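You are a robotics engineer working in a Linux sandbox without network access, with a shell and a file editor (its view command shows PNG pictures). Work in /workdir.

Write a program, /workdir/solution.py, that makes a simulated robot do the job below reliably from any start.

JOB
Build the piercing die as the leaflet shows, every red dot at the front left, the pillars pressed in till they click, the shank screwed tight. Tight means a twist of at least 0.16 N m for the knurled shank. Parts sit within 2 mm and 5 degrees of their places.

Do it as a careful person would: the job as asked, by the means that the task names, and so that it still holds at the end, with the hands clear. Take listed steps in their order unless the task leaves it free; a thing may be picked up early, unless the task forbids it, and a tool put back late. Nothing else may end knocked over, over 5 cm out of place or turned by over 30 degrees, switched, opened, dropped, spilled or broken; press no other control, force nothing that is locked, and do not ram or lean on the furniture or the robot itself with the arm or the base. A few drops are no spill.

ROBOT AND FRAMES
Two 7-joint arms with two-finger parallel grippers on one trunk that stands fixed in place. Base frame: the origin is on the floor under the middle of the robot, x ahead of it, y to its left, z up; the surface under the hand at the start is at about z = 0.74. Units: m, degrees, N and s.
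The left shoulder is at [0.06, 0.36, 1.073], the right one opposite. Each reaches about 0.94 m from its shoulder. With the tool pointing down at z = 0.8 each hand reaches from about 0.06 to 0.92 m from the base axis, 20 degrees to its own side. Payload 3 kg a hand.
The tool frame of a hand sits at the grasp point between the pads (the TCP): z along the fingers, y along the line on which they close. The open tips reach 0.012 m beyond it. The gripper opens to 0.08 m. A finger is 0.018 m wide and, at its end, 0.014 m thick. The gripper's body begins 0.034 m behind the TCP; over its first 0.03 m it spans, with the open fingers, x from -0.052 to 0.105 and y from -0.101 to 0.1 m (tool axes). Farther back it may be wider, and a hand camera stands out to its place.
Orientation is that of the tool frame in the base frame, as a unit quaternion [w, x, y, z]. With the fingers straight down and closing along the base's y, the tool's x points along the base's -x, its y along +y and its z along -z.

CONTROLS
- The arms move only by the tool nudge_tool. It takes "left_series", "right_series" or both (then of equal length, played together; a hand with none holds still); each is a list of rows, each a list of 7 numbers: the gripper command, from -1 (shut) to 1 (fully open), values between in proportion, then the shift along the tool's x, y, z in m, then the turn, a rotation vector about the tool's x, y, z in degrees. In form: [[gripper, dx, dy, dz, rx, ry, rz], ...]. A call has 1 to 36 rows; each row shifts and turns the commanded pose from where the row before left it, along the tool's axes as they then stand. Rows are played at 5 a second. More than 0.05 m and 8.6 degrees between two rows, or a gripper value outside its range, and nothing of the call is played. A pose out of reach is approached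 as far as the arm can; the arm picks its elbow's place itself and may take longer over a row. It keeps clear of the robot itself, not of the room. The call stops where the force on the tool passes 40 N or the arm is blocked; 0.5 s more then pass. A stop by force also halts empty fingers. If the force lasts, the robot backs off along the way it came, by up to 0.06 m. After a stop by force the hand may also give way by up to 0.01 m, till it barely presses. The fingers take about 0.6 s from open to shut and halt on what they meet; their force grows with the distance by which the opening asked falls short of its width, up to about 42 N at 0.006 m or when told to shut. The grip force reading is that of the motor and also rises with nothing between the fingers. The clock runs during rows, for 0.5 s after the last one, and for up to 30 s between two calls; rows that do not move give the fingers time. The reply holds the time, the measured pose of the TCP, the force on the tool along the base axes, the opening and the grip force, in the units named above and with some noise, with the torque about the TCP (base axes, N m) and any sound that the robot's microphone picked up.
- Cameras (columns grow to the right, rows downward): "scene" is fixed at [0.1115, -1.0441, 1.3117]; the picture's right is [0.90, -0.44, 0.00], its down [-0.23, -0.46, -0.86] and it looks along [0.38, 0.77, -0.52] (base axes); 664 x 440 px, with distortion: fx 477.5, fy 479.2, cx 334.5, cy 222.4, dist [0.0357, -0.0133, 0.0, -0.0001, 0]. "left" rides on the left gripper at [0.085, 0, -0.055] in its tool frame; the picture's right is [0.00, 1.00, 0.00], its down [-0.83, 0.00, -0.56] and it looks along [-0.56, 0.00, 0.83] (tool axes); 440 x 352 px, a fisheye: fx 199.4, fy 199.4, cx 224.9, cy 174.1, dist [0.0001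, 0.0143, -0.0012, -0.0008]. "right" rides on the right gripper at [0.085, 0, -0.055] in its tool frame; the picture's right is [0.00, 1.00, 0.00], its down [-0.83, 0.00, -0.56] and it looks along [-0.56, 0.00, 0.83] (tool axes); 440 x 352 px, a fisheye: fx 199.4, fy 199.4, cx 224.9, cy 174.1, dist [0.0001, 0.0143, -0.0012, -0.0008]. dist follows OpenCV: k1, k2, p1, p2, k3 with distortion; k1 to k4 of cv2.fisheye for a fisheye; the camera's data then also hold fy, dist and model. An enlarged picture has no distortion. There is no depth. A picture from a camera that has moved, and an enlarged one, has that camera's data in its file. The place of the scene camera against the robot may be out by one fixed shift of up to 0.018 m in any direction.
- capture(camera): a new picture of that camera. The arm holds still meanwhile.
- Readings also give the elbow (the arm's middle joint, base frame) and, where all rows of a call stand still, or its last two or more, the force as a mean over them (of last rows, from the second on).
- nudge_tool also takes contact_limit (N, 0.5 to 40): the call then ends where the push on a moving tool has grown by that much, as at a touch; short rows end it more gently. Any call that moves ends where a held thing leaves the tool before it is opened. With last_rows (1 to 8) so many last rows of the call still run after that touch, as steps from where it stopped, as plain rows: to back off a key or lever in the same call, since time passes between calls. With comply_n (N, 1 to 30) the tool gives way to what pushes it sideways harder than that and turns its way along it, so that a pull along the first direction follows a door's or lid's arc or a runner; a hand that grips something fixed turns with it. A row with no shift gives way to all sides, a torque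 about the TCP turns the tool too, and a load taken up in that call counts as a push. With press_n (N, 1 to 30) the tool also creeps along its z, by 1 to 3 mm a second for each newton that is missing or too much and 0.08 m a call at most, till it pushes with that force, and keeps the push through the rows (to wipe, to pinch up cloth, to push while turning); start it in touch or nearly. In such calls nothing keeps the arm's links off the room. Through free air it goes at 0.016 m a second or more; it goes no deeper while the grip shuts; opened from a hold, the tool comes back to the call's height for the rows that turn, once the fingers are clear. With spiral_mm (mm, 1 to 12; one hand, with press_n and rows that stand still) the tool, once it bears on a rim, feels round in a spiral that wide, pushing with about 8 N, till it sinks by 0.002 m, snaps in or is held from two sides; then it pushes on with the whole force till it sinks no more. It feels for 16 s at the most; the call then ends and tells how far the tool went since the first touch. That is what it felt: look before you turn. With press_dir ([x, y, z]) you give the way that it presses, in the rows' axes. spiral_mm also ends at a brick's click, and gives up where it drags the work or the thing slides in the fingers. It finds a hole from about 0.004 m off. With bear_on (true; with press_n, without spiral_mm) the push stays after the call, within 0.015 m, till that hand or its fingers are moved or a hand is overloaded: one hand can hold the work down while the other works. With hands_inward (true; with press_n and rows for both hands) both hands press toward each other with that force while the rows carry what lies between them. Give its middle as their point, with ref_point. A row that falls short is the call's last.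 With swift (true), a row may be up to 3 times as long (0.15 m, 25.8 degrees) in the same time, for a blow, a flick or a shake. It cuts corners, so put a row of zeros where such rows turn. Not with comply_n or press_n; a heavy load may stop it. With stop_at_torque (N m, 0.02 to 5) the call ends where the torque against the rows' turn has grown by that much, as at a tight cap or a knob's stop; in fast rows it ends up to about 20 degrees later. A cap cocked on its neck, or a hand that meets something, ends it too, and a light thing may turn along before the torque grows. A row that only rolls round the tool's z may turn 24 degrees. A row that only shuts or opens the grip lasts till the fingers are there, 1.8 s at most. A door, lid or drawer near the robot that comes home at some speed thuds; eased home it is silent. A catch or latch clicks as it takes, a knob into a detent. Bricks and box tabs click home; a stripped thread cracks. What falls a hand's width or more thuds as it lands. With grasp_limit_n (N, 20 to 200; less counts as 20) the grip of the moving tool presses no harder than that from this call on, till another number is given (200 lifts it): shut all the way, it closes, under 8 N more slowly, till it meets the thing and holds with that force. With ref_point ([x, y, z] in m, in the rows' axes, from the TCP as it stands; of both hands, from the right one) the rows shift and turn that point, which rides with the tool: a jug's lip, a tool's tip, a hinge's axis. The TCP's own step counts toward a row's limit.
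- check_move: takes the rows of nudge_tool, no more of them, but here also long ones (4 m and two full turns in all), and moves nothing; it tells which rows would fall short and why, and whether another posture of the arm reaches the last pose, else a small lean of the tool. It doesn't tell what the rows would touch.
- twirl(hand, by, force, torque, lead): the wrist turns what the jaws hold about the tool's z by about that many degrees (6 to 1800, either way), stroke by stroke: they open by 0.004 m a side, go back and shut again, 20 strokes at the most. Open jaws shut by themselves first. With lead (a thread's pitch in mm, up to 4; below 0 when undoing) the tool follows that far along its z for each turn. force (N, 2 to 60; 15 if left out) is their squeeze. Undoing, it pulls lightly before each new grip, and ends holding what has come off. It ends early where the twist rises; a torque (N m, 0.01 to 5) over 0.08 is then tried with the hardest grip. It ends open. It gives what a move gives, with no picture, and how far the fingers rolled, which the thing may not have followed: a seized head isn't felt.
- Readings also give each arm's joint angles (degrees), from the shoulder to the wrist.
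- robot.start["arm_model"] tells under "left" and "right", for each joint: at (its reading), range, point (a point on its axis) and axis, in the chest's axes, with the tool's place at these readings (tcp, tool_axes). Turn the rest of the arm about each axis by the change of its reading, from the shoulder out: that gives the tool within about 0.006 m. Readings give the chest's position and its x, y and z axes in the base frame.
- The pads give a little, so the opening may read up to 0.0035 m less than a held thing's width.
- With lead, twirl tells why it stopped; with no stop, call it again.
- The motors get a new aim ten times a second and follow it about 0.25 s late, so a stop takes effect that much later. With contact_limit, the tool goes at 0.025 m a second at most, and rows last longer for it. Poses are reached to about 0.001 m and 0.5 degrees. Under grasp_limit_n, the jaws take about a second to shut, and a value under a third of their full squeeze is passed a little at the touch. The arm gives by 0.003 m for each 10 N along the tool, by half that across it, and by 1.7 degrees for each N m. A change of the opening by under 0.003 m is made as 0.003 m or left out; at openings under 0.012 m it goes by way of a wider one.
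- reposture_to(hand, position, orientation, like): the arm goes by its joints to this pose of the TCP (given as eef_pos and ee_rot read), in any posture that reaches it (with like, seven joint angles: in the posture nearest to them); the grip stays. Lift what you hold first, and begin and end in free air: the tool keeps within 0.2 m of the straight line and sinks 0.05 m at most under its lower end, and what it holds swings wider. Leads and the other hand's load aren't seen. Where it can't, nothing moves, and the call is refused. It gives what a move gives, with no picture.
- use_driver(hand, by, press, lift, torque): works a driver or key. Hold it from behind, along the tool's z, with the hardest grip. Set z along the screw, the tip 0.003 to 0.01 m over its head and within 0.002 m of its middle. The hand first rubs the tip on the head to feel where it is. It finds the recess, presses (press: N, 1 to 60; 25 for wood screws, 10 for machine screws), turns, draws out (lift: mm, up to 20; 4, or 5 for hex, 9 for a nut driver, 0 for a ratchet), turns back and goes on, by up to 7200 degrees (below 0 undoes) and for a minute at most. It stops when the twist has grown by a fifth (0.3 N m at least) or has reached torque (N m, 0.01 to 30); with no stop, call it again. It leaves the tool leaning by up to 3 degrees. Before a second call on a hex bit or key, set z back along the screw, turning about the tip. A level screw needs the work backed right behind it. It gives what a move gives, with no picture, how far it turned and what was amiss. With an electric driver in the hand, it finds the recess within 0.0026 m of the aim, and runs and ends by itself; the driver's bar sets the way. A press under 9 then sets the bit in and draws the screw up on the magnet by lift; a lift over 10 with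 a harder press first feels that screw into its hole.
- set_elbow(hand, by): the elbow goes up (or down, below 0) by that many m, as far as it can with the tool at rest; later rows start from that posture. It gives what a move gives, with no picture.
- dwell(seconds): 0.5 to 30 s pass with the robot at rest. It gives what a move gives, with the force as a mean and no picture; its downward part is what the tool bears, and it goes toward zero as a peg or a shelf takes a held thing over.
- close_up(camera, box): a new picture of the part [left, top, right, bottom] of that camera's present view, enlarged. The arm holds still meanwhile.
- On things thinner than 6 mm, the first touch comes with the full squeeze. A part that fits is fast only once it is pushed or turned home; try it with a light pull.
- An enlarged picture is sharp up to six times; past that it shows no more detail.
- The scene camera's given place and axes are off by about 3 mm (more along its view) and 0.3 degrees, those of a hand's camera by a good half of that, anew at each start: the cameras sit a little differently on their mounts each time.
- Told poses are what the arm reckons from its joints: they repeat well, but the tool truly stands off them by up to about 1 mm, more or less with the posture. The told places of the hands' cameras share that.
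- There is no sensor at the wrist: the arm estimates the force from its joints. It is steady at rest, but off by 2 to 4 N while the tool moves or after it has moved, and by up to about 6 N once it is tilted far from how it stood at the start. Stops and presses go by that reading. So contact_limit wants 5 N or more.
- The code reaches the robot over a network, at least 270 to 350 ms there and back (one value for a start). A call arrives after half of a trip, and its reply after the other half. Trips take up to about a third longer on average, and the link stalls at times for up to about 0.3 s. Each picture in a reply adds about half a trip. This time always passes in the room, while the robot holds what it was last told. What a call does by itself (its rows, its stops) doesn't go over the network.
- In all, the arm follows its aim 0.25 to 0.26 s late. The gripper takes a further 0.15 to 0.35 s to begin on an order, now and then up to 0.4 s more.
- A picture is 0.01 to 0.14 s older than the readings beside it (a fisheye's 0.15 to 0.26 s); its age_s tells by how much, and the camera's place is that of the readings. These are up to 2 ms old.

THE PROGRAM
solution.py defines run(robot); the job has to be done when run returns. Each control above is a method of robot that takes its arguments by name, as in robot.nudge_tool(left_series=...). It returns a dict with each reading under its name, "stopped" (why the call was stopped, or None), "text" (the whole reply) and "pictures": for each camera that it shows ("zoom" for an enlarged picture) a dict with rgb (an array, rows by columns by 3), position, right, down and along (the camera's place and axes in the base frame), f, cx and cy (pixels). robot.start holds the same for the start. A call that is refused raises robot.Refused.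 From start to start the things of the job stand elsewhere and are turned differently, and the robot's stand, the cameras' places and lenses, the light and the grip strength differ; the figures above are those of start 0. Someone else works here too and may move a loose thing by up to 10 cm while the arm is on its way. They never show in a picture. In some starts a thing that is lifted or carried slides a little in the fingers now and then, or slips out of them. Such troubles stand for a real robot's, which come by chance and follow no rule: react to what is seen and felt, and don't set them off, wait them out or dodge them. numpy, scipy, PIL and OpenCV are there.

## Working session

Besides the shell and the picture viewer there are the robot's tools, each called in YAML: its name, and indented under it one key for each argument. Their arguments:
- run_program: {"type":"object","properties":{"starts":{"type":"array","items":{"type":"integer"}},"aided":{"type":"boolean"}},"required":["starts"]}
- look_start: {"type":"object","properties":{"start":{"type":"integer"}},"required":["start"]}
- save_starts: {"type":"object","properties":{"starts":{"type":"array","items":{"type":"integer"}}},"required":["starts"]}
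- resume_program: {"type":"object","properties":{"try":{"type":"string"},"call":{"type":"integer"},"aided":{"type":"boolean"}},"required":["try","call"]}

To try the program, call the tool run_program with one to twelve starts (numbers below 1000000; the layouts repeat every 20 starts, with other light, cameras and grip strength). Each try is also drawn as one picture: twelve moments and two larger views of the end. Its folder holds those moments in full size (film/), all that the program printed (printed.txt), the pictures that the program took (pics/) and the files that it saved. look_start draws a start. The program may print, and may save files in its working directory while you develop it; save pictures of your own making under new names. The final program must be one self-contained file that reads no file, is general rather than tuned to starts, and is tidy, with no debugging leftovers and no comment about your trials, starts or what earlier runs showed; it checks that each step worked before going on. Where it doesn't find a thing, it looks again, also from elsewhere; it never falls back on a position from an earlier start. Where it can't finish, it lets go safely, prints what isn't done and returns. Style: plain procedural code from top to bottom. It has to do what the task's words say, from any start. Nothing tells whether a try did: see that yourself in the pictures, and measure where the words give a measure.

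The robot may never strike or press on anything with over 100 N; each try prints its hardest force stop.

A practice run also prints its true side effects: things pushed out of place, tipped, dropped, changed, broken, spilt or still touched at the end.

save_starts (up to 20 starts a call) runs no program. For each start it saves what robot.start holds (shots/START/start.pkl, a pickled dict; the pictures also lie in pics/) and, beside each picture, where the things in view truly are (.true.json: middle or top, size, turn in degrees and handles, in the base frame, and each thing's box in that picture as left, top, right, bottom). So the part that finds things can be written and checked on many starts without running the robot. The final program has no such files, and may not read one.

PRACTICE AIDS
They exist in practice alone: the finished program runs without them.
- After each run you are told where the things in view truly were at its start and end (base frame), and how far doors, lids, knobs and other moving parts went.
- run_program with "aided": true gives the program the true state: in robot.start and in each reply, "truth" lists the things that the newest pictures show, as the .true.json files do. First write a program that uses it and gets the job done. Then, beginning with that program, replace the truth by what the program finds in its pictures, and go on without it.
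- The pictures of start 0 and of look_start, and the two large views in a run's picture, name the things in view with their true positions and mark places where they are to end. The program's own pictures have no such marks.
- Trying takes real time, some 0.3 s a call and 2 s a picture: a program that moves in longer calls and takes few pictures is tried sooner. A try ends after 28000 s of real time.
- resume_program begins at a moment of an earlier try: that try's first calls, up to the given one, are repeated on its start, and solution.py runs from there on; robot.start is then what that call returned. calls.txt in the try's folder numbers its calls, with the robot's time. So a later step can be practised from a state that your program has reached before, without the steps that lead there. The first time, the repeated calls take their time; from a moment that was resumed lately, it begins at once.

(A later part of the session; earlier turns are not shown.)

```bash
cd /workdir/dev && ls -la && cat build.sh && wc -l s*.py dbg.py m_*.py
```

```text
total 340
drwxr-xr-x 2 agent agent  4096 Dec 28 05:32 .
drwxr-xr-x 8 agent agent  4096 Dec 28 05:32 ..
-rwxr-xr-x 1 agent agent   259 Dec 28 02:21 build.sh
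-rw-r--r-- 1 agent agent   492 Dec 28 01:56 data.py
-rw-r--r-- 1 agent agent  3920 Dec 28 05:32 dbg.py
-rw-r--r-- 1 agent agent  1438 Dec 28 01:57 e1.py
-rw-r--r-- 1 agent agent  1592 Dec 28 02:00 e2.py
-rw-r--r-- 1 agent agent  1822 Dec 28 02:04 e3.py
-rw-r--r-- 1 agent agent  1048 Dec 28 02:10 e4.py
-rw-r--r-- 1 agent agent  2972 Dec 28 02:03 fit0.py
-rw-r--r-- 1 agent agent  3805 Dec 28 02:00 lib0.py
-rw-r--r-- 1 agent agent   892 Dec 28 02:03 m1.py
-rw-r--r-- 1 agent agent  2160 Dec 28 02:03 m2.py
-rw-r--r-- 1 agent agent  2075 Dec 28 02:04 m3.py
-rw-r--r-- 1 agent agent  2156 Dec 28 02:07 m4.py
-rw-r--r-- 1 agent agent   700 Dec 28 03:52 m5.py
-rw-r--r-- 1 agent agent   211 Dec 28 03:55 m_a.py
-rw-r--r-- 1 agent agent   201 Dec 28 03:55 m_r.py
-rw-r--r-- 1 agent agent   594 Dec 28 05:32 mkres.py
-rw-r--r-- 1 agent agent  1094 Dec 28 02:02 ortho.py
-rw-r--r-- 1 agent agent   959 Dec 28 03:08 prof.py
-rw-r--r-- 1 agent agent 88662 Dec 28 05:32 prog.py
-rw-r--r-- 1 agent agent  2414 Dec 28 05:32 s1.py
-rw-r--r-- 1 agent agent  8360 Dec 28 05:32 s2.py
-rw-r--r-- 1 agent agent  7168 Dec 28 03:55 s3.py
-rw-r--r-- 1 agent agent  2555 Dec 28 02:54 s3b.py
-rw-r--r-- 1 agent agent  7792 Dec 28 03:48 s4.py
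-rw-r--r-- 1 agent agent 12939 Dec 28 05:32 s5.py
-rw-r--r-- 1 agent agent  4445 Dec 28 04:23 s6.py
-rw-r--r-- 1 agent agent  4467 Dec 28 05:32 s7.py
-rw-r--r-- 1 agent agent  8207 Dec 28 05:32 s7b.py
-rw-r--r-- 1 agent agent  8384 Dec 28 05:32 s8.py
-rw-r--r-- 1 agent agent 12123 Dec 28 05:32 s8b.py
-rw-r--r-- 1 agent agent  5888 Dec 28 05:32 s8c.py
-rw-r--r-- 1 agent agent  1022 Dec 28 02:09 show.py
-rw-r--r-- 1 agent agent  1227 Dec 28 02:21 t1.py
-rw-r--r-- 1 agent agent   668 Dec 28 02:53 t10.py
-rw-r--r-- 1 agent agent   513 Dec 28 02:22 t2.py
-rw-r--r-- 1 agent agent   700 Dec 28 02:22 t3.py
-rw-r--r-- 1 agent agent   959 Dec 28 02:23 t4.py
-rw-r--r-- 1 agent agent   241 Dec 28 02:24 t5.py
-rw-r--r-- 1 agent agent  1228 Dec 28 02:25 t6.py
-rw-r--r-- 1 agent agent   806 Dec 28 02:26 t7.py
-rw-r--r-- 1 agent agent  1223 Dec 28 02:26 t8.py
-rw-r--r-- 1 agent agent  1144 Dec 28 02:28 t9.py
-rw-r--r-- 1 agent agent  2057 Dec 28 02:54 tl.py
-rw-r--r-- 1 agent agent  1536 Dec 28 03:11 tp.py
-rw-r--r-- 1 agent agent   212 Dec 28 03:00 v.py
#!/bin/bash
# usage: build.sh [main-file]  -> dev/prog.py (importable) and /workdir/solution.py when a main is given
cd /workdir/dev
cat $(ls s[0-9]*.py | grep -v '^s9' | sort) dbg.py > prog.py
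if [ -n "$1" ]; then cat prog.py "$@" > /workdir/solution.py; fi
   82 s1.py
  169 s2.py
  170 s3.py
   59 s3b.py
  152 s4.py
  246 s5.py
   98 s6.py
  101 s7.py
  154 s7b.py
  157 s8.py
  268 s8b.py
  133 s8c.py
   17 show.py
   67 dbg.py
    9 m_a.py
    8 m_r.py
 1890 total
```

```bash
cd /workdir/dev && cat s1.py s2.py s3.py
```

```text
"""Build the piercing die: find the parts with the hand cameras, then fit them in the leaflet's order.

Lengths are in metres unless marked MM. A pose is a 4 x 4 matrix. A thing's own frame lies in the middle
of its underside with z up; a plate's x runs along it and its red dot is at -x, -y.
"""
import cv2
import numpy as np
from numpy.linalg import inv, norm
from scipy.ndimage import maximum_filter1d
from scipy.spatial.transform import Rotation

MM = 0.001
TABLE = 0.74
UP = np.array([0.0, 0.0, 1.0])
SIDE = {"left": 1, "right": -1}
OTHER = {"left": "right", "right": "left"}

ROBOT = None
READ = {}      # the newest readings
ARM = {}       # for each hand: commanded pose, finger command, camera mount, held thing
THINGS = []    # everything that is known to stand on the bench
LOST = []      # things that are no longer where they were last seen


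class Trouble(Exception):
    """A step did not work out."""


# ---------------------------------------------------------------- poses

def shift(x=0.0, y=0.0, z=0.0):
    pose = np.eye(4)
    pose[:3, 3] = x, y, z
    return pose


def turn(axis, degrees):
    c, s = np.cos(np.radians(degrees)), np.sin(np.radians(degrees))
    i, j = {"x": (1, 2), "y": (2, 0), "z": (0, 1)}[axis]
    pose = np.eye(4)
    pose[i, i], pose[i, j], pose[j, i], pose[j, j] = c, -s, s, c
    return pose


def twist(step):
    """The pose made of a shift step[:3] and a rotation vector step[3:] in radians."""
    pose = shift(*step[:3])
    pose[:3, :3] = cv2.Rodrigues(np.array(step[3:], float))[0]
    return pose


def apply(pose, points):
    return np.asarray(points) @ pose[:3, :3].T + pose[:3, 3]


def rotation_between(a, b):
    """The rotation vector from pose a to pose b in the axes of a, in degrees."""
    return np.degrees(Rotation.from_matrix(a[:3, :3].T @ b[:3, :3]).as_rotvec())


def wrap(degrees):
    return (degrees + 180) % 360 - 180


def yaw_of(pose):
    """How far a pose is turned about the vertical, judged by its y axis."""
    return float(np.degrees(np.arctan2(-pose[0, 1], pose[1, 1])))


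def tilt_of(pose):
    return float(np.degrees(np.arccos(np.clip(pose[2, 2], -1, 1))))


def tool_pose(position, yaw=0.0, pitch=0.0):
    """Fingers down and turned by yaw; a positive pitch raises the camera's side."""
    return shift(*position) @ turn("z", yaw) @ turn("y", 180 + pitch)


def lifted(pose, height):
    return shift(z=height) @ pose


# ---------------------------------------------------------------- shapes (given in mm)
# An edge point is a row of place and direction. A solid is a row of x, y, bottom, top, half length and
# half width; a half width of 0 makes it a cylinder.

def ring(radius, z, x=0.0, y=0.0):
    angle = np.linspace(0, 2 * np.pi, int(16 + 2 * radius), endpoint=False)
    c, s = np.cos(angle), np.sin(angle)
    return np.c_[(x + radius * c) * MM, (y + radius * s) * MM, np.full(len(c), z * MM), -s, c, 0 * c]


def line(a, b, spacing=5.0):
    a, b = np.array(a, float), np.array(b, float)
    count = max(int(norm(b - a) / spacing), 2)
    share = (np.arange(count)[:, None] + 0.5) / count
    return np.c_[(a + share * (b - a)) * MM, np.tile((b - a) / norm(b - a), (count, 1))]


def outline(length, width, z, x=0.0):
    corners = [(x + i * length / 2, j * width / 2, z) for i, j in ((-1, -1), (1, -1), (1, 1), (-1, 1))]
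    return np.vstack([line(corners[i - 1], corners[i]) for i in range(4)])


def turned_part(colour, steps, face, bore=0.0, girdles=()):
    """A round part, from its steps (radius, bottom, top), its top face's radius, its bore's and more rings on it."""
    radius, _, height = steps[-1]
    edges = [ring(face, height)] + ([ring(bore, height)] if bore else []) + [ring(*girdle) for girdle in girdles]
    return {"round": True, "colour": colour, "height": height * MM, "width": 2 * radius * MM,
            "radius": radius * MM, "edges": np.vstack(edges), "face": ring((face + bore) / 2, height)[:, :3],
            "solids": np.array([[0, 0, low, high, r, 0] for r, low, high in steps]) * MM}


def plate_part(colour, length, width, height, holes, dot):
    """A plate, with its holes (x, y, radius at the top) and its red dot (x, y, radius)."""
    edges = [outline(length, width, height)] + [ring(r, height, x, y) for x, y, r in holes + [dot]]
    edges += [ring(r - 1, height - 1, x, y) for x, y, r in holes]
    return {"round": False, "colour": colour, "height": height * MM, "width": width * MM,
            "radius": length / 2 * MM, "edges": np.vstack(edges), "dot": np.array([*dot[:2], height]) * MM,
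            "face": outline(length - 12, width - 12, height)[:, :3], "holes": holes + [dot], "bores": holes,
            "solids": np.array([[0, 0, 0, height, length / 2, width / 2]]) * MM}


def row_of_holes(*radii):
    return [(x, 0, radius) for x, radius in zip(ROW, radii)]


SIZES = ("small", "medium", "large")
ROW = (-24, 0, 25)
DOWEL_HOLES = [(-44, -15, 7.3), (46, 11, 7.3)]
PILLAR_HOLES = [(-76, 0, 10.3), (76, 0, 10.3)]

SHAPES = {
    "lower shoe": plate_part("blue", 220, 110, 24, DOWEL_HOLES + PILLAR_HOLES, (-96, -42, 6)),
    "die block": plate_part("steel", 112, 54, 16, DOWEL_HOLES + row_of_holes(8.3, 9.8, 11.3), (-26, -20, 4.8)),
    "stripper plate": plate_part("black", 188, 50, 8, PILLAR_HOLES + row_of_holes(4.8, 5.8, 6.8), (-86, -18, 4.8)),
    "punch plate": plate_part("steel", 188, 50, 10, PILLAR_HOLES + row_of_holes(6.3, 7.3, 8.3), (-86, -18, 4.8)),
    "upper shoe": plate_part("blue", 192, 54, 22, PILLAR_HOLES, (-88, -20, 4.8)),
    "dowel": turned_part("steel", [(6, 0, 28)], 5, 0, [(6, 26.4), (5, 0)]),
    "pillar": turned_part("steel", [(9, 0, 130)], 7, 0, [(9, z) for z in (126.8, 110.8, 109.8, 104.7, 103.7, 1)]),
    "collar": turned_part("brass", [(15, 0, 30)], 14.3, 10.3, [(15, 0.5), (10.3, 0)]),
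    "spring": turned_part("yellow", [(15, 0, 32)], 15, 10),
    "shank": turned_part("black", [(5, 0, 12), (15.2, 12, 52)], 13),
    "rack": {"round": False, "colour": "wood", "height": 6 * MM, "radius": 122 * MM, "edges": outline(200, 44, 30),
             "holes": [(x, 0, 14) for x in (-111, 111)],
             "solids": np.array([[0, 0, 0, 30, 100, 22], [0, 0, 0, 6, 122, 12]]) * MM},
    "leaflet": {"round": False, "height": 315 * MM, "radius": 275 * MM,
                "solids": np.array([[85, 0, -20, 315, 85, 215]]) * MM},
}
for step, size in enumerate(SIZES):
    SHAPES[size + " button"] = turned_part("black", [(7 + 1.5 * step, 0, 26)], 6.2 + 1.5 * step, 3.9 + step,
                                           [(7 + 1.5 * step, 0.6), (3.9 + step, 0)])
    SHAPES[size + " punch"] = turned_part("steel", [(3 + step, 0, 20), (5 + step, 20, 46), (8 + step, 46, 56)],
                                          7.2 + step, 0, [(3 + step, 0.4), (8 + step, 46.4), (8 + step, 54.7)])
SHAPES["spring"]["coils"] = np.vstack([ring(12.6, 2.4), ring(12.6, 29.6)])
SHAPES["upper shoe"]["edges"] = np.vstack([SHAPES["upper shoe"]["edges"], ring(19, 32), ring(6, 32)])
SHAPES["upper shoe"]["solids"] = np.vstack([SHAPES["upper shoe"]["solids"], np.array([0, 0, 22, 32, 19.5, 0]) * MM])
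SHAPES["upper shoe"]["holes"] += [(0, 0, 22)]

TWICE = ("dowel", "pillar", "collar", "spring", "rack")
EITHER_END_UP = ("dowel", "button", "collar", "spring")
IN_RACK = {"dowel": 49 * MM, "pillar": 136 * MM, "shank": 70 * MM}    # how high their tops stand at first


def hand_solids(gap):
    """The gripper as boxes in its tool frame."""
    half = gap / 2 / MM
    boxes = [[0, side * (half + 7), -8, 12, 10, 7] for side in (-1, 1)]
    boxes += [[0, side * (half + 9.5), -16, -8, 11, 9.5] for side in (-1, 1)]
    boxes += [[0, side * (half + 13), -36, -16, 11, 13] for side in (-1, 1)]
    boxes += [[0, 0, -60, -34, 23, 101], [0, 0, -105, -60, 32, 103], [-41, 0, -100, -54, 11, 18],
              [88, 0, -85, -48, 18, 14], [57, 0, -110, -72, 28, 6], [0, 0, -215, -105, 46, 0]]
    return np.array(boxes) * MM


def new_thing(kind, pose, state="loose"):
    return {"kind": kind, "pose": pose, "state": state, **SHAPES[kind]}


def standing(x, y, yaw=0.0, z=TABLE):
    return shift(x, y, z) @ turn("z", yaw)


def lying(kind, x, y, yaw, z=TABLE):
    """The pose of a round part that lies on its side with its middle over x, y and its top toward yaw."""
    solids, middle = SHAPES[kind]["solids"], SHAPES[kind]["height"] / 2
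    _, _, shoulder, _, radius, _ = solids[-1]
    slope = (radius - solids[0, 4]) / shoulder if shoulder > middle else 0.0
    return (standing(x, y, yaw, z + radius - slope * (shoulder - middle))
            @ turn("y", 90 - np.degrees(slope)) @ shift(z=-middle))


def is_lying(thing):
    return thing["round"] and tilt_of(thing["pose"]) > 45


def is_level(thing):
    return tilt_of(thing["pose"]) < 0.5


def last_word(thing):
    return thing["kind"].split()[-1]


def middle_of(thing):
    return apply(thing["pose"], [0, 0, thing["height"] / 2])


def corners_of(thing):
    """The corners of the boxes round a thing's solids."""
    corners = [(x + i * a, y + j * (b or a), z) for x, y, low, high, a, b in thing["solids"]
               for i in (-1, 1) for j in (-1, 1) for z in (low, high)]
    return apply(thing["pose"], corners)


def top_of(thing):
    return apply(thing["pose"], [0, 0, thing["height"]])


def distance_to(solids, points):
    """How far each point, given in the solids' frame, is outside of them."""
    nearest = np.full(len(points), 9.0)
    for x, y, low, high, a, b in solids:
        dx, dy = np.abs(points[:, 0] - x), np.abs(points[:, 1] - y)
        gaps = [dx - a, dy - b] if b else [np.hypot(dx, dy) - a]
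        gaps = np.array(gaps + [np.maximum(low - points[:, 2], points[:, 2] - high)])
        nearest = np.minimum(nearest, norm(np.maximum(gaps, 0), axis=0) + np.minimum(gaps.max(0), 0))
    return nearest


def blocked(solids, eye, points, grow, trim):
    """Which points the solids, made wider and shorter by so much, hide from the eye; all in their frame."""
    rays = points - eye
    rays[np.abs(rays) < 1e-9] = 1e-9
    hidden = np.zeros(len(points), bool)
    for x, y, low, high, a, b in solids:
        spans = [(np.array([[low + trim], [high - trim]]) - eye[2]) / rays[:, 2]]
        if b:
            spans += [(middle + np.array([[-1], [1]]) * (half + grow) - eye[i]) / rays[:, i]
                      for i, middle, half in ((0, x, a), (1, y, b))]
        else:
            away = eye[:2] - [x, y]
            square = (rays[:, :2] ** 2).sum(1)
            closest = -rays[:, :2] @ away / square
            room = closest ** 2 - (away @ away - (a + grow) ** 2) / square
            spans.append(closest + np.array([[-1], [1]]) * np.sqrt(np.maximum(room, 0)))
        spans = np.array(spans)
        hidden |= np.maximum(spans.min(1).max(0), 0) < np.minimum(spans.max(1).min(0), 1) - 1e-6
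    return hidden


# ---------------------------------------------------------------- the arms

CAMERA = shift(0.085, 0, -0.055) @ turn("y", -34.2) @ turn("z", 90)    # a hand camera in its tool's frame


def note(reply):
    READ.update({key: value for key, value in reply.items() if key != "pictures"})
    return reply


def measured(hand):
    w, x, y, z = READ[hand + "_ee_rot"]
    pose = shift(*(ARM[hand]["bias"] + READ[hand + "_eef_pos"]))
    pose[:3, :3] = Rotation.from_quat([x, y, z, w]).as_matrix()
    return pose


def joints_of(hand):
    return np.array(READ[hand + "_joint angles"], float)


def force_on(hand):
    return np.array(READ[hand + "_force"], float)


def set_up(robot):
    global ROBOT
    ROBOT = robot
    note(robot.start)
    THINGS.clear()
    LOST.clear()
    for hand in SIDE:
        model = robot.start["arm_model"][hand]
        chest = shift(*READ["chest position"])
        chest[:3, :3] = np.array(READ["chest axes"]).T
        tool = shift(*model["tcp"])
        tool[:3, :3] = Rotation.from_matrix(np.array(model["tool_axes"]).T).as_matrix()
        axes = np.array(model["axis"]) @ chest[:3, :3].T
        lens = robot.start["pictures"][hand]
        aim = camera_pose(lens) @ inv(CAMERA)
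        ARM[hand] = {"aim": aim, "bias": aim[:3, 3] - READ[hand + "_eef_pos"], "gap": READ[hand + "_width"],
                     "held": None, "heard": "", "mount": np.eye(4), "lens": lens,
                     "at": np.array(model["at"]), "range": np.array(model["range"]), "tool": chest @ tool,
                     "points": apply(chest, model["point"]),
                     "axes": axes / norm(axes, axis=1, keepdims=True)}


def between(a, b, share):
    pose = a @ twist(np.r_[0, 0, 0, np.radians(rotation_between(a, b)) * share])
    pose[:3, 3] = a[:3, 3] + share * (b[:3, 3] - a[:3, 3])
    return pose


def rows_along(start, poses, gap, step=0.04, spin=8.0):
    """The rows that lead from start through the poses."""
    rows = []
    for goal in poses:
        count = int(np.ceil(max(norm(goal[:3, 3] - start[:3, 3]) / step,
                                norm(rotation_between(start, goal)) / spin, 1)))
        before = start
        for i in range(count):
            pose = between(start, goal, (i + 1) / count)
            rows.append([float(np.clip(gap / 0.04 - 1, -1, 1))] + apply(inv(before), pose[:3, 3]).tolist()
                        + rotation_between(before, pose).tolist())
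            before = pose
        start = goal
    return rows


def take_in(hand, reply, trust):
    """Bring what is known of the hand and its load up to date, with this trust in the measured pose."""
    arm = ARM[hand]
    note(reply)
    arm["heard"] += str(reply.get("heard", "")) + " "
    arm["aim"] = between(arm["aim"], measured(hand), 1 if reply["stopped"] else trust)
    thing = arm["held"]
    if thing:
        thing["pose"] = measured(hand) @ arm["grip"]
        if "left the tool" in (reply["stopped"] or "") or READ[hand + "_width"] < arm["width"] - 4 * MM:
            arm["held"] = None
            lose(thing)
            raise Trouble(f"the {thing['kind']} slipped out of the {hand} hand")
    return reply["stopped"]


def move(hand, *poses, step=0.04, rest=2, trust=0.3, **options):
    """Lead the tool through the poses. Returns why it was stopped, or None."""
    arm = ARM[hand]
    rows = rows_along(arm["aim"], poses, arm["gap"], step)
    rows += [rows[0][:1] + [0.0] * 6] * rest
    trust = 1 if "press_n" in options else min(trust * (1 + norm(np.array(rows)[:, 1:4], axis=1).sum() / 0.1), 1)
    while rows:
        played, rows = rows[:36], rows[36:]
        reply = ROBOT.nudge_tool(**{hand + "_series": played}, **options)
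        DEBUG_reply(hand, reply, poses[-1], options)  # DEBUG
        for row in played:
            arm["aim"] = arm["aim"] @ twist(np.r_[row[1:4], np.radians(row[4:])])
        if take_in(hand, reply, 0 if rows else trust):
            return reply["stopped"]
    if "press_n" not in options and norm(measured(hand)[:3, 3] - poses[-1][:3, 3]) > 10 * MM:
        arm["aim"] = measured(hand)
        return "it fell short"
    return None


def set_gap(hand, gap, **options):
    ARM[hand]["gap"] = min(gap, 0.08)
    return move(hand, ARM[hand]["aim"], trust=0, **options)


# ---------------------------------------------------------------- the cameras

def camera_pose(picture):
    pose = shift(*picture["position"])
    pose[:3, :3] = Rotation.from_matrix(np.c_[picture["right"], picture["down"], picture["along"]]).as_matrix()
    return pose


def fisheye_pixels(lens, slopes):
    """Where directions, given as right and down over along, show in the plain picture."""
    radius = norm(slopes, axis=1, keepdims=True) + 1e-9
    angle = np.arctan(radius)
    angle = angle * (1 + sum(k * angle ** (2 * i + 2) for i, k in enumerate(lens["dist"])))
    return slopes / radius * angle * lens["f"] + [lens["cx"], lens["cy"]]


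def box_for(lens, middle, half):
    """The box whose enlargement shows a square of directions."""
    height, width = lens["rgb"].shape[:2]
    centre = fisheye_pixels(lens, middle[None])[0]
    low = fisheye_pixels(lens, middle - np.diag([half, half])).diagonal().copy()
    high = fisheye_pixels(lens, middle + np.diag([half, half])).diagonal().copy()
    for _ in range(8):
        corners = np.array([[x, y] for x in (low[0], high[0]) for y in (low[1], high[1])])
        angles = (corners - [lens["cx"], lens["cy"]]) / lens["f"]
        radius = norm(angles, axis=1, keepdims=True) + 1e-9
        slopes = angles / radius * np.tan(np.minimum(radius, 1.25))
        low = centre + (low - centre) * np.clip(half / np.maximum(middle - slopes.min(0), 1e-3), 0.7, 1.3) ** 0.7
        high = centre + (high - centre) * np.clip(half / np.maximum(slopes.max(0) - middle, 1e-3), 0.7, 1.3) ** 0.7
    low = np.clip(low, 0, [width - 12, height - 12])
    high = np.clip(high, low + 12, [width, height])
    return [round(float(v), 1) for v in (*low, *high)]


def photo(hand, points):
    """An enlarged picture from the hand's camera that just shows these points."""
    arm = ARM[hand]
    seen = apply(inv(measured(hand) @ CAMERA), points)
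    slopes = np.clip(seen[:, :2] / np.maximum(seen[:, 2:], 0.02), [-1.5, -1.25], [1.5, 0.9])
    half = max(np.ptp(slopes, axis=0).max() / 2, 0.15)
    box = box_for(arm["lens"], (slopes.min(0) + slopes.max(0)) / 2, half)
    zoom = ROBOT.close_up(camera=hand, box=box)["pictures"]["zoom"]
    told = camera_pose(zoom)
    picture = {"rgb": np.asarray(zoom["rgb"]), "f": zoom["f"], "centre": np.array([zoom["cx"], zoom["cy"]]) - 0.5,
               "told": told, "pose": told @ arm["mount"], "tool": told @ inv(CAMERA),
               "hand": hand, "width": READ[hand + "_width"]}
    arm["bias"] = arm["bias"] + 0.15 * (picture["tool"] - measured(hand))[:3, 3]
    DEBUG_keep(picture)  # DEBUG
    return picture


def project(picture, points):
    seen = apply(inv(picture["pose"]), points)
    return picture["f"] * seen[..., :2] / np.maximum(seen[..., 2:], 1e-3) + picture["centre"]


def around(middle, reach):
    return np.asarray(middle) + reach * np.array([[1, 0, 0], [-1, 0, 0], [0, 1, 0], [0, -1, 0]])
```

```bash
cd /workdir/dev && cat s3b.py s4.py s5.py
```

```text
# ---------------------------------------------------------------- reach

def forward(hand, joints):
    """The tool's pose, and a point on each joint's axis with that axis, for these joint angles."""
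    arm = ARM[hand]
    rotation, offset = np.eye(3), np.zeros(3)
    points, axes = [], []
    for point, axis, angle in zip(arm["points"], arm["axes"], np.radians(joints - arm["at"])):
        points.append(rotation @ point + offset)
        axes.append(rotation @ axis)
        rotation = rotation @ cv2.Rodrigues(axis * angle)[0]
        offset = points[-1] - rotation @ point
    pose = shift(*offset)
    pose[:3, :3] = rotation
    return pose @ arm["tool"], np.array(points), np.array(axes)


def heading(hand, pose):
    away = pose[:3, 3] - ARM[hand]["points"][0]
    return float(np.degrees(np.arctan2(away[1], away[0])))


def unwound_yaw(hand, pose):
    """The pose's yaw, on that full turn which the wrist can take."""
    middle = heading(hand, pose) - 45 * SIDE[hand]
    return middle + wrap(yaw_of(pose) - middle)


def posture(hand, pose):
    """Elbow-up joint angles that reach the pose, or None."""
    arm = ARM[hand]
    swing = -SIDE[hand] * heading(hand, pose)
    rest = np.array([swing, 15, 0, 110, 0, 55, swing + SIDE[hand] * unwound_yaw(hand, pose)])
    joints = rest.copy()
    for i in range(30):
        tool, points, axes = forward(hand, joints)
        miss = np.r_[pose[:3, 3] - tool[:3, 3], 0.3 * cv2.Rodrigues(pose[:3, :3] @ tool[:3, :3].T)[0].ravel()]
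        if i > 3 and norm(miss) < 0.5 * MM:
            return joints
        jacobian = np.r_[np.cross(axes, tool[:3, 3] - points).T, 0.3 * axes.T]
        solver = jacobian.T @ inv(jacobian @ jacobian.T + 1e-4 * np.eye(6))
        pull = np.radians(rest - joints) * [0, 0, 0.3, 0, 0, 0, 0] * (i < 4)
        step = np.degrees(solver @ (miss - jacobian @ pull) + pull)
        joints = np.clip(joints + step / max(1, np.abs(step).max() / 25), *arm["range"].T)
    return None


def strain(hand, pose):
    """0 for a pose in easy reach, up to 1 near a limit of the arm, more for one that it should not take."""
    wrist = pose[:3, 3] - 0.207 * pose[:3, 2] - ARM[hand]["points"][0]
    along = wrist @ pose[:3, 2]
    stretch = np.hypot(along, norm(wrist - along * pose[:3, 2]) - 0.088)
    joints = posture(hand, pose) if stretch < 0.713 else None
    if joints is None:
        return 9.0
    room = np.minimum(joints - ARM[hand]["range"][:, 0], ARM[hand]["range"][:, 1] - joints)
    return float(max(0, (stretch - 0.66) / 0.053, (25 - room.min()) / 20))


# ---------------------------------------------------------------- fitting shapes to pictures

def through_bores(thing, eye, points):
    """Which points the eye sees through a hole in the plate; all in the plate's frame."""
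    clear = np.zeros(len(points), bool)
    rays = (points - eye) / np.minimum(points[:, 2:] - eye[2], -1e-6)
    ends = [eye + rays * (np.maximum(z, points[:, 2:]) - eye[2]) for z in (0, thing["height"])]
    for x, y, radius in thing.get("bores", []):
        clear |= np.all([norm(end[:, :2] / MM - [x, y], axis=1) < radius - 1.6 for end in ends], axis=0)
    return clear


def in_sight(picture, points, own=None):
    """Which points lie in the picture with nothing known before them."""
    pixels = project(picture, points)
    seen = (pixels > 3).all(1) & (pixels < np.array(picture["rgb"].shape[1::-1]) - 4).all(1)
    if not seen.any():
        return seen
    eye, middle = picture["pose"][:3, 3], points[seen].mean(0)
    ray, spread = middle - eye, norm(points[seen] - middle, axis=1).max()
    hand = {"pose": picture["tool"], "solids": hand_solids(picture["width"])[:8]}
    screens = [(hand, 0 if own and own["state"] == "held" else MM, 0)]
    for thing in THINGS:
        away = thing["pose"][:3, 3] - eye
        aside = norm(away - ray * np.clip(away @ ray / (ray @ ray), 0, 1))
        if thing is not own and aside < spread + thing["radius"] + thing["height"]:
            screens.append((thing, 0.5 * MM, 0.3 * MM))
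    if own is not None:
        screens.append((own, -0.7 * MM, 5 * MM if "coils" in own else 1.2 * MM))
    for thing, grow, trim in screens:
        if seen.any():
            back = inv(thing["pose"])
            own_eye, own_points = apply(back, eye), apply(back, points[seen])
            hidden = blocked(thing["solids"], own_eye, own_points, grow, trim)
            if "bores" in thing and thing["state"] == "held" and thing is not own:
                hidden &= ~through_bores(thing, own_eye, own_points)
            seen[seen] = ~hidden
    return seen


def showing(pictures, point, reach):
    """The pictures that may show something within this reach of the point."""
    chosen = []
    for picture in pictures:
        depth = apply(inv(picture["pose"]), point)[2]
        half = np.array(picture["rgb"].shape[1::-1]) / 2
        if depth > 0.01 and (np.abs(project(picture, point) - half) < half + reach * picture["f"] / depth).all():
            chosen.append(picture)
    return chosen


def edges_in(picture, thing):
    """The thing's edge points that the picture should show, in the thing's frame."""
    edges = [thing["edges"]]
    if thing["round"]:
        eye = apply(inv(thing["pose"]), picture["pose"][:3, 3])
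        if "coils" in thing:
            aside = np.cross(thing["coils"][:, 3:], thing["coils"][:, :3] - eye)
            aside = np.c_[2.4 * MM * aside / norm(aside, axis=1, keepdims=True), 0 * aside]
            edges = [thing["coils"] + aside, thing["coils"] - aside]
        for _, _, low, high, radius, _ in thing["solids"] / MM:
            if np.hypot(*eye[:2]) > 1.3 * radius * MM:
                for side in (-1, 1):
                    angle = np.arctan2(eye[1], eye[0]) + side * np.arccos(radius * MM / np.hypot(*eye[:2]))
                    x, y = radius * np.cos(angle), radius * np.sin(angle)
                    edges.append(line((x, y, low + 2), (x, y, high - 3), 2.5))
    edges = np.vstack(edges)
    return edges[in_sight(picture, apply(thing["pose"], edges[:, :3]), thing)]


def smooth(picture):
    if "smooth" not in picture:
        picture["smooth"] = cv2.GaussianBlur(16 * np.sqrt(picture["rgb"].astype(np.float32) + 8), (0, 0), 0.7)
    return picture["smooth"]


def pixels_and_normals(picture, pose, edges):
    pixels = project(picture, apply(pose, edges[:, :3]))
    along = project(picture, apply(pose, edges[:, :3] + 0.1 * MM * edges[:, 3:])) - pixels
    along /= norm(along, axis=1, keepdims=True) + 1e-12
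    return pixels, along[:, ::-1] * [1, -1]


def nearest_edges(picture, pixels, normals, blur):
    """For each pixel, how far along its normal the likeliest edge lies, and how much that counts."""
    steps = np.arange(-int(3 * blur) - 2.5, int(3 * blur) + 2.6, 0.5)
    profile = 0
    for aside in (-1.5, 0, 1.5):
        places = (pixels + aside * normals[:, ::-1] * [-1, 1])[:, None] + steps[:, None] * normals[:, None]
        profile = profile + cv2.remap(smooth(picture), places.astype(np.float32), None, cv2.INTER_CUBIC,
                                      borderMode=cv2.BORDER_REPLICATE) / 3
    slope = norm(profile[:, 2:] - profile[:, :-2], axis=2)
    before, peak, after = slope[:, :-2], slope[:, 1:-1], slope[:, 2:]
    offsets = steps[2:-2] + 0.25 * (before - after) / np.minimum(before - 2 * peak + after, -1e-6)
    strength = np.where((peak >= before) & (peak > after) & (peak > 2), peak / (peak + 8), 0)
    weights = strength * np.exp(-0.5 * np.minimum(np.abs(offsets) / blur, 9) ** 2)
    best = weights.argmax(1)[:, None]
    return np.take_along_axis(offsets, best, 1)[:, 0], np.take_along_axis(weights, best, 1)[:, 0]


def leverage(frame, points, forces):
    """How the misfits change with a small shift and turn of the frame that carries the points."""
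    forces = forces @ frame[:3, :3]
    return np.c_[forces, np.cross(apply(inv(frame), points), forces)]


def fit(things, pictures, play, pivot=None, reach=1.0 * MM, mount_play=None):
    """Move the things as one till their edges lie on those in the pictures. Returns how well they do, 0 to 1.

    play tells how far they may shift (mm) and turn (degrees) along the axes of the pivot. With mount_play
    the camera's seat on the hand is fitted too.
    """
    pairs = [(picture, thing) for thing in things
             for picture in showing(pictures, top_of(thing), thing["radius"] + thing["height"] / 2)]
    pivot = things[0]["pose"] if pivot is None else pivot
    units = np.tile(np.r_[[MM] * 3, [np.radians(1)] * 3], 2)
    play = np.r_[play, np.zeros(6) if mount_play is None else mount_play] * units
    moved, score = np.zeros(12), 0.0
    for count, share in enumerate((1, 0.7, 0.5, 0.35, 0.25, 0.15, 0.1, 0, 0, 0)):
        if count in (0, 4):
            shown = [edges_in(picture, thing) for picture, thing in pairs]
        matrix, target, counted = np.eye(12), -moved, []
        for (picture, thing), edges in zip(pairs, shown):
            if len(edges) < 6:
                continue
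            points = apply(thing["pose"], edges[:, :3])
            seen = apply(inv(picture["pose"]), points)
            scale = picture["f"] / seen[:, 2].mean()
            pixels, normals = pixels_and_normals(picture, thing["pose"], edges)
            offsets, weights = nearest_edges(picture, pixels, normals, max(max(share * reach, 0.15 * MM) * scale, 0.9))
            forces = np.c_[normals, -(normals * seen[:, :2]).sum(1) / seen[:, 2]] * picture["f"] / seen[:, 2:]
            forces = forces @ picture["pose"][:3, :3].T
            rates = np.c_[leverage(pivot, points, forces), -leverage(picture["pose"], points, forces)] * play
            trust = weights / (1 + (0.3 * MM * scale) ** 2)
            matrix += rates.T @ (rates * trust[:, None])
            target += rates.T @ (trust * offsets)
            counted.append(weights)
        if not counted:
            return 0.0
        step = np.linalg.solve(matrix, target)
        moved += step
        change = pivot @ twist((step * play)[:6]) @ inv(pivot)
        pivot = change @ pivot
        for thing in things:
            thing["pose"] = change @ thing["pose"]
        if mount_play is not None:
            for picture in pictures:
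                picture["pose"] = picture["pose"] @ twist((step * play)[6:])
        score = float(np.concatenate(counted).mean())
    return score


# ---------------------------------------------------------------- finding things

FAMILIES = [("lower shoe", "upper shoe", "die block", "stripper plate", "punch plate"), ("collar", "spring"),
            ("shank",), ("pillar",), ("rack",), ("dowel",),
            tuple(size + " button" for size in SIZES), tuple(size + " punch" for size in SIZES)]
# By how much each colour is bluer than the bench, at least and at most.
TINTS = {"blue": (0.33, 9), "steel": (0.06, 0.33), "black": (0.06, 0.33),
         "brass": (-9, -0.08), "yellow": (-9, -0.08), "wood": (-9, -0.08)}


def known(kind, state=None):
    return [thing for thing in THINGS if thing["kind"] == kind and state in (None, thing["state"])]


def lose(thing):
    THINGS[:] = [other for other in THINGS if other is not thing]
    thing["state"] = "loose"
    LOST.append(thing)


def missing():
    return [kind for kind in SHAPES if len(known(kind)) < 1 + (kind in TWICE)]


def grain(image):
    """For each pixel the strength of its edge, from 0 to 1, with twice the edge's angle as its phase."""
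    dx, dy = cv2.Sobel(image, -1, 1, 0, scale=1 / 8), cv2.Sobel(image, -1, 0, 1, scale=1 / 8)
    doubled = np.dstack([(dx * dx - dy * dy).sum(2), 2 * (dx * dy).sum(2)])
    return doubled / (norm(doubled, axis=2, keepdims=True) + 36)


def onto_plane(picture, pixels, z):
    """Where the rays through these pixels meet a level plane."""
    slopes = (np.atleast_2d(pixels) - picture["centre"]) / picture["f"]
    rays = np.c_[slopes, np.ones(len(slopes))] @ picture["pose"][:3, :3].T
    eye = picture["pose"][:3, 3]
    return eye + rays * (z - eye[2]) / np.minimum(rays[:, 2:], -0.05)


def coarse(picture, point, cell):
    """The picture blurred to the size of a cell at that point, and its grain."""
    pixels = max(cell * picture["f"] / norm(point - picture["pose"][:3, 3]), 1)
    pixels = 1.5 ** round(np.log(pixels) / np.log(1.5))
    if pixels not in picture:
        image = cv2.GaussianBlur(smooth(picture), (0, 0), 0.4 * pixels)
        picture[pixels] = image, grain(image * pixels)
    return picture[pixels]


def from_above(picture, image, corner, size, cell, z):
    """An image of the picture's size laid onto a level plane, with columns along x and rows along y."""
    back = inv(picture["pose"])
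    lens = np.array([[picture["f"], 0, picture["centre"][0]], [0, picture["f"], picture["centre"][1]], [0, 0, 1]])
    plane = lens @ np.c_[back[:3, :2] * cell, apply(back, [*corner, z])]
    return cv2.warpPerspective(image, plane, tuple(size), flags=cv2.INTER_LINEAR | cv2.WARP_INVERSE_MAP)


def blank(picture):
    return np.ones(picture["rgb"].shape[:2], np.float32)


def paint_out(picture, mask, points):
    if apply(inv(picture["pose"]), points)[:, 2].min() > 0.01:
        cv2.fillConvexPoly(mask, cv2.convexHull(project(picture, points).round().astype(np.int32)), 0)


def unexplained(picture):
    """1 where the picture's rings are not those of a known thing."""
    mask = blank(picture)
    for thing in THINGS:
        if thing["round"]:
            rims = [ring(thing["radius"] / MM + 1.5, z)[:, :3] for z in (0, thing["height"] / MM)]
            paint_out(picture, mask, apply(thing["pose"], np.vstack(rims)))
        for x, y, radius in thing.get("holes", []):
            paint_out(picture, mask, apply(thing["pose"], ring(radius + 1.5, thing["height"] / MM, x, y)[:, :3]))
    return mask


def ring_places(pictures, radius, z, cell=1.25 * MM):
    """The places where the pictures agree on a level ring of about this radius, best first."""
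    reach = int(radius / cell) + 4
    spot = np.arange(-reach, reach + 1) + 1j * np.arange(-reach, reach + 1)[:, None]
    kernel = np.exp(-(np.abs(spot) - radius / cell) ** 2 / 1.5) * np.exp(2j * np.angle(spot))
    kernel /= np.abs(kernel).sum()
    spans = np.array([onto_plane(picture, np.array([(0, 0), (1, 0), (0, 1), (1, 1)]) * picture["rgb"].shape[1::-1], z)
                      for picture in pictures])[..., :2].clip([0.1, -1.1], [1.1, 0.8])
    low = spans.min((0, 1))
    total, views = np.zeros((2, *((spans.max((0, 1)) - low) / cell).astype(int)[::-1] + 1), np.float32)
    for picture, span in zip(pictures, spans):
        first, last = (((end - low) / cell).astype(int) for end in (span.min(0), span.max(0)))
        if (last - first).min() < 2 * reach:
            continue
        layers = np.dstack([coarse(picture, np.r_[span.mean(0), z], cell)[0], unexplained(picture)])
        layers, inside = (from_above(picture, image, low + first * cell, last - first, cell, z)
                          for image in (layers, blank(picture)))
        edges = grain(layers[..., :3].copy()) * layers[..., 3:]
        answer = cv2.filter2D(edges[..., 0], -1, kernel.real) + cv2.filter2D(edges[..., 1], -1, kernel.imag)
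        inside = cv2.erode(inside, np.ones((2 * reach - 3,) * 2), borderValue=0)
        window = np.s_[first[1]:last[1], first[0]:last[0]]
        total[window] += cv2.GaussianBlur(cv2.dilate(answer, np.ones((3, 3))), (0, 0), 1) * inside
        views[window] += inside
    agreed = total / (views + 0.5)
    rows, columns = np.nonzero((agreed >= cv2.dilate(agreed, np.ones((reach, reach)))) & (agreed > 0.12))
    return [np.r_[low + cell * np.array([columns[i], rows[i]]), z] for i in np.argsort(-agreed[rows, columns])]


def best_pose(thing, pictures, poses, cell):
    """Put the thing at that one of the poses where its edges, read at the cell's size, show best. Returns how well."""
    total, count, middle = np.zeros(len(poses)), 10, poses[:, :3, 3].mean(0)
    thing["pose"] = poses[len(poses) // 2]
    for picture in showing(pictures, middle + thing["height"] / 2 * thing["pose"][:3, 2],
                           thing["radius"] + thing["height"] / 2 + np.ptp(poses[:, 0, 3]) / 4):
        edges = edges_in(picture, thing) if thing["round"] else thing["edges"][::4]
        if len(edges):
            points, along = (part @ poses[:, :3, :3].transpose(0, 2, 1) for part in (edges[:, :3], edges[:, 3:]))
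            points = points + poses[:, None, :3, 3]
            pixels = project(picture, points)
            dx, dy = np.moveaxis(project(picture, points + 0.1 * MM * along) - pixels, 2, 0)
            found = cv2.remap(coarse(picture, middle, cell)[1], pixels.astype(np.float32), None, cv2.INTER_LINEAR)
            total -= ((found[..., 0] * (dx * dx - dy * dy) + found[..., 1] * 2 * dx * dy) / (dx * dx + dy * dy + 1e-12)).sum(1)
            count += len(edges)
    thing["pose"] = poses[total.argmax()]
    return total.max() / count


def hues(picture):
    """The picture's colours against the bench's."""
    return np.log(smooth(picture) / ARM[picture["hand"]]["bench"])


def colours_at(picture, points):
    return cv2.remap(hues(picture), project(picture, points)[None].astype(np.float32), None, cv2.INTER_NEAREST)[0]


def has_its_colour(thing, pictures):
    points = apply(thing["pose"], thing["face"])
    samples = []
    for picture in showing(pictures, top_of(thing), thing["radius"]):
        seen = points[in_sight(picture, points, thing)]
        if len(seen):
            depths = (0, 6, 12, 18) if thing["colour"] in ("brass", "yellow") else (0,)
            samples += [colours_at(picture, seen - depth * MM * thing["pose"][:3, 2]) for depth in depths]
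    if not samples:
        return False
    red, green, blue = np.vstack(samples).T
    tint, light, warmth = np.median(blue - red), np.median(green), np.percentile(red - green, 75)
    thing["DEBUG_colour"] = np.round([tint, light, warmth], 3)  # DEBUG
    low, high = TINTS[thing["colour"]]
    return low < tint < high and {"blue": True, "steel": light > -0.13, "black": light < 0.02,
                                  "brass": warmth > 0.04, "yellow": warmth <= 0.04}[thing["colour"]]


def red_dots(picture):
    red, green, blue = np.moveaxis(hues(picture), 2, 0)
    _, _, stats, middles = cv2.connectedComponentsWithStats(((red - green > 0.1) & (blue - green > 0.03)).astype(np.uint8))
    return [middle for (_, _, w, h, area), middle in zip(stats[1:], middles[1:])
            if area > 20 and area > 0.55 * w * h and 0.4 < w / h < 2.5]


def is_free(point, but=""):
    """Whether no known thing, but for those of one kind, takes up this point."""
    return all(distance_to(thing["solids"], apply(inv(thing["pose"]), [point]))[0] > 2 * MM
               for thing in THINGS if thing["kind"] != but)


def swung_round(kind, pictures, place, anchor):
    """A flat thing that has its anchor point above that place, turned as the pictures show it."""
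    thing = new_thing(kind, np.eye(4))
    poses = [standing(*place[:2], yaw) @ shift(-anchor[0], -anchor[1]) for yaw in np.arange(0, 360, 1.2)]
    best_pose(thing, pictures, np.array(poses), 2.5 * MM)
    return thing


def guesses(family, pictures):
    """Lists of things that might be there, one list for each place."""
    shape = SHAPES[family[len(family) // 2]]
    if shape["round"]:
        top = TABLE + IN_RACK.get(family[0], shape["height"])
        places = ring_places(pictures, norm(shape["edges"][0, :2]) + 0.3 * MM, top - 0.5 * MM)
        places = [place for place in places if is_free(np.r_[place[:2], TABLE + 4 * MM], "rack" * (family[0] in IN_RACK))
                  and not (family == ("dowel",) and is_free(np.r_[place[:2], TABLE + 20 * MM], "leaflet"))]
        return [[new_thing(kind, standing(*place[:2], z=TABLE + IN_RACK.get(kind, SHAPES[kind]["height"])
                                          - SHAPES[kind]["height"])) for kind in family] for place in places[:10]]
    if family == ("rack",):
        return [[swung_round("rack", pictures, top_of(thing), (75 * MM, 0))] for thing in known("shank") + known("pillar")]
    lists, places = [], []
    for picture in pictures:
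        for pixel in red_dots(picture):
            place = onto_plane(picture, pixel, TABLE + 16 * MM)[0]
            if is_free(np.r_[place[:2], TABLE + 4 * MM]) and all(norm(place - old) > 15 * MM for old in places):
                places.append(place)
                lists.append([swung_round(kind, pictures, onto_plane(picture, pixel, TABLE + SHAPES[kind]["height"])[0],
                                          SHAPES[kind]["dot"]) for kind in family if kind in missing()])
    return lists


def grid_poses(pose, reach, step):
    steps = np.arange(-round(reach / step), round(reach / step) + 1) * step
    poses = np.tile(pose, (len(steps) ** 2, 1, 1))
    poses[:, :2, 3] += np.dstack(np.meshgrid(steps, steps)).reshape(-1, 2)
    return poses


def take_stock(pictures, wanted=None):
    """Add the missing things that the pictures show."""
    for family in FAMILIES:
        if not set(family) & set(missing()) & set(wanted or SHAPES):
            continue
        winners = []
        for things in guesses(family, pictures):
            rated = [(fit([thing], pictures, [3, 3, 0, 0, 0, 1.5], reach=3 * MM), thing) for thing in things
                     if thing["kind"] == "rack" or has_its_colour(thing, pictures)]
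            DEBUG_rated(things, rated)  # DEBUG
            winners += sorted(rated, key=lambda entry: -entry[0])[:1]
        for score, thing in sorted(winners, key=lambda entry: -entry[0]):
            spot = apply(thing["pose"], [0, 0, 0.85 * thing["height"]])
            if thing["kind"] == "rack":
                spot = apply(thing["pose"], [0, 18 * MM, 20 * MM])
            if score > 0.25 and thing["kind"] in missing() and is_free(spot):
                thing["DEBUG_score"] = score  # DEBUG
                THINGS.append(thing)


def find_leaflet(pictures, cell=3 * MM):
    """Add the leaflet, found by its foot: a straight pale edge of known length behind the lower shoe."""
    corner, size = known("lower shoe")[0]["pose"][:2, 3] + [0.03, -0.51], np.array([130, 340])
    pale, views = np.zeros((2, *size[::-1]), np.float32)
    for picture in pictures:
        red, _, blue = np.moveaxis(hues(picture), 2, 0)
        pale += from_above(picture, np.float32(blue - red > 0.08) - 0.5, corner, size, cell, TABLE)
        views += from_above(picture, blank(picture), corner, size, cell, TABLE)
    pale /= views + 0.3
    spot = (np.arange(-85, 86) + 1j * np.arange(-85, 86)[:, None]) * cell / MM
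    best = (0.0, None)
    for yaw in np.arange(-36, 36.1, 1.0):
        turned = spot * np.exp(-1j * np.radians(yaw))
        board = (np.abs(turned.real - 10) < 10) & (np.abs(turned.imag) < 210)
        border = (np.abs(turned.real) < 20) & (np.abs(turned.imag) < 240) & ~board
        answer = cv2.filter2D(pale, -1, board / board.sum() - border / border.sum(), borderType=cv2.BORDER_CONSTANT)
        row, column = np.unravel_index(answer.argmax(), answer.shape)
        best = max(best, (answer.max(), (*(corner + cell * np.array([column, row])), yaw)), key=lambda entry: entry[0])
    if best[0] > 0.4:
        THINGS.append(new_thing("leaflet", standing(*best[1]) @ turn("y", 30), "fixed"))
        THINGS[-1]["DEBUG_score"] = best[0]  # DEBUG
```

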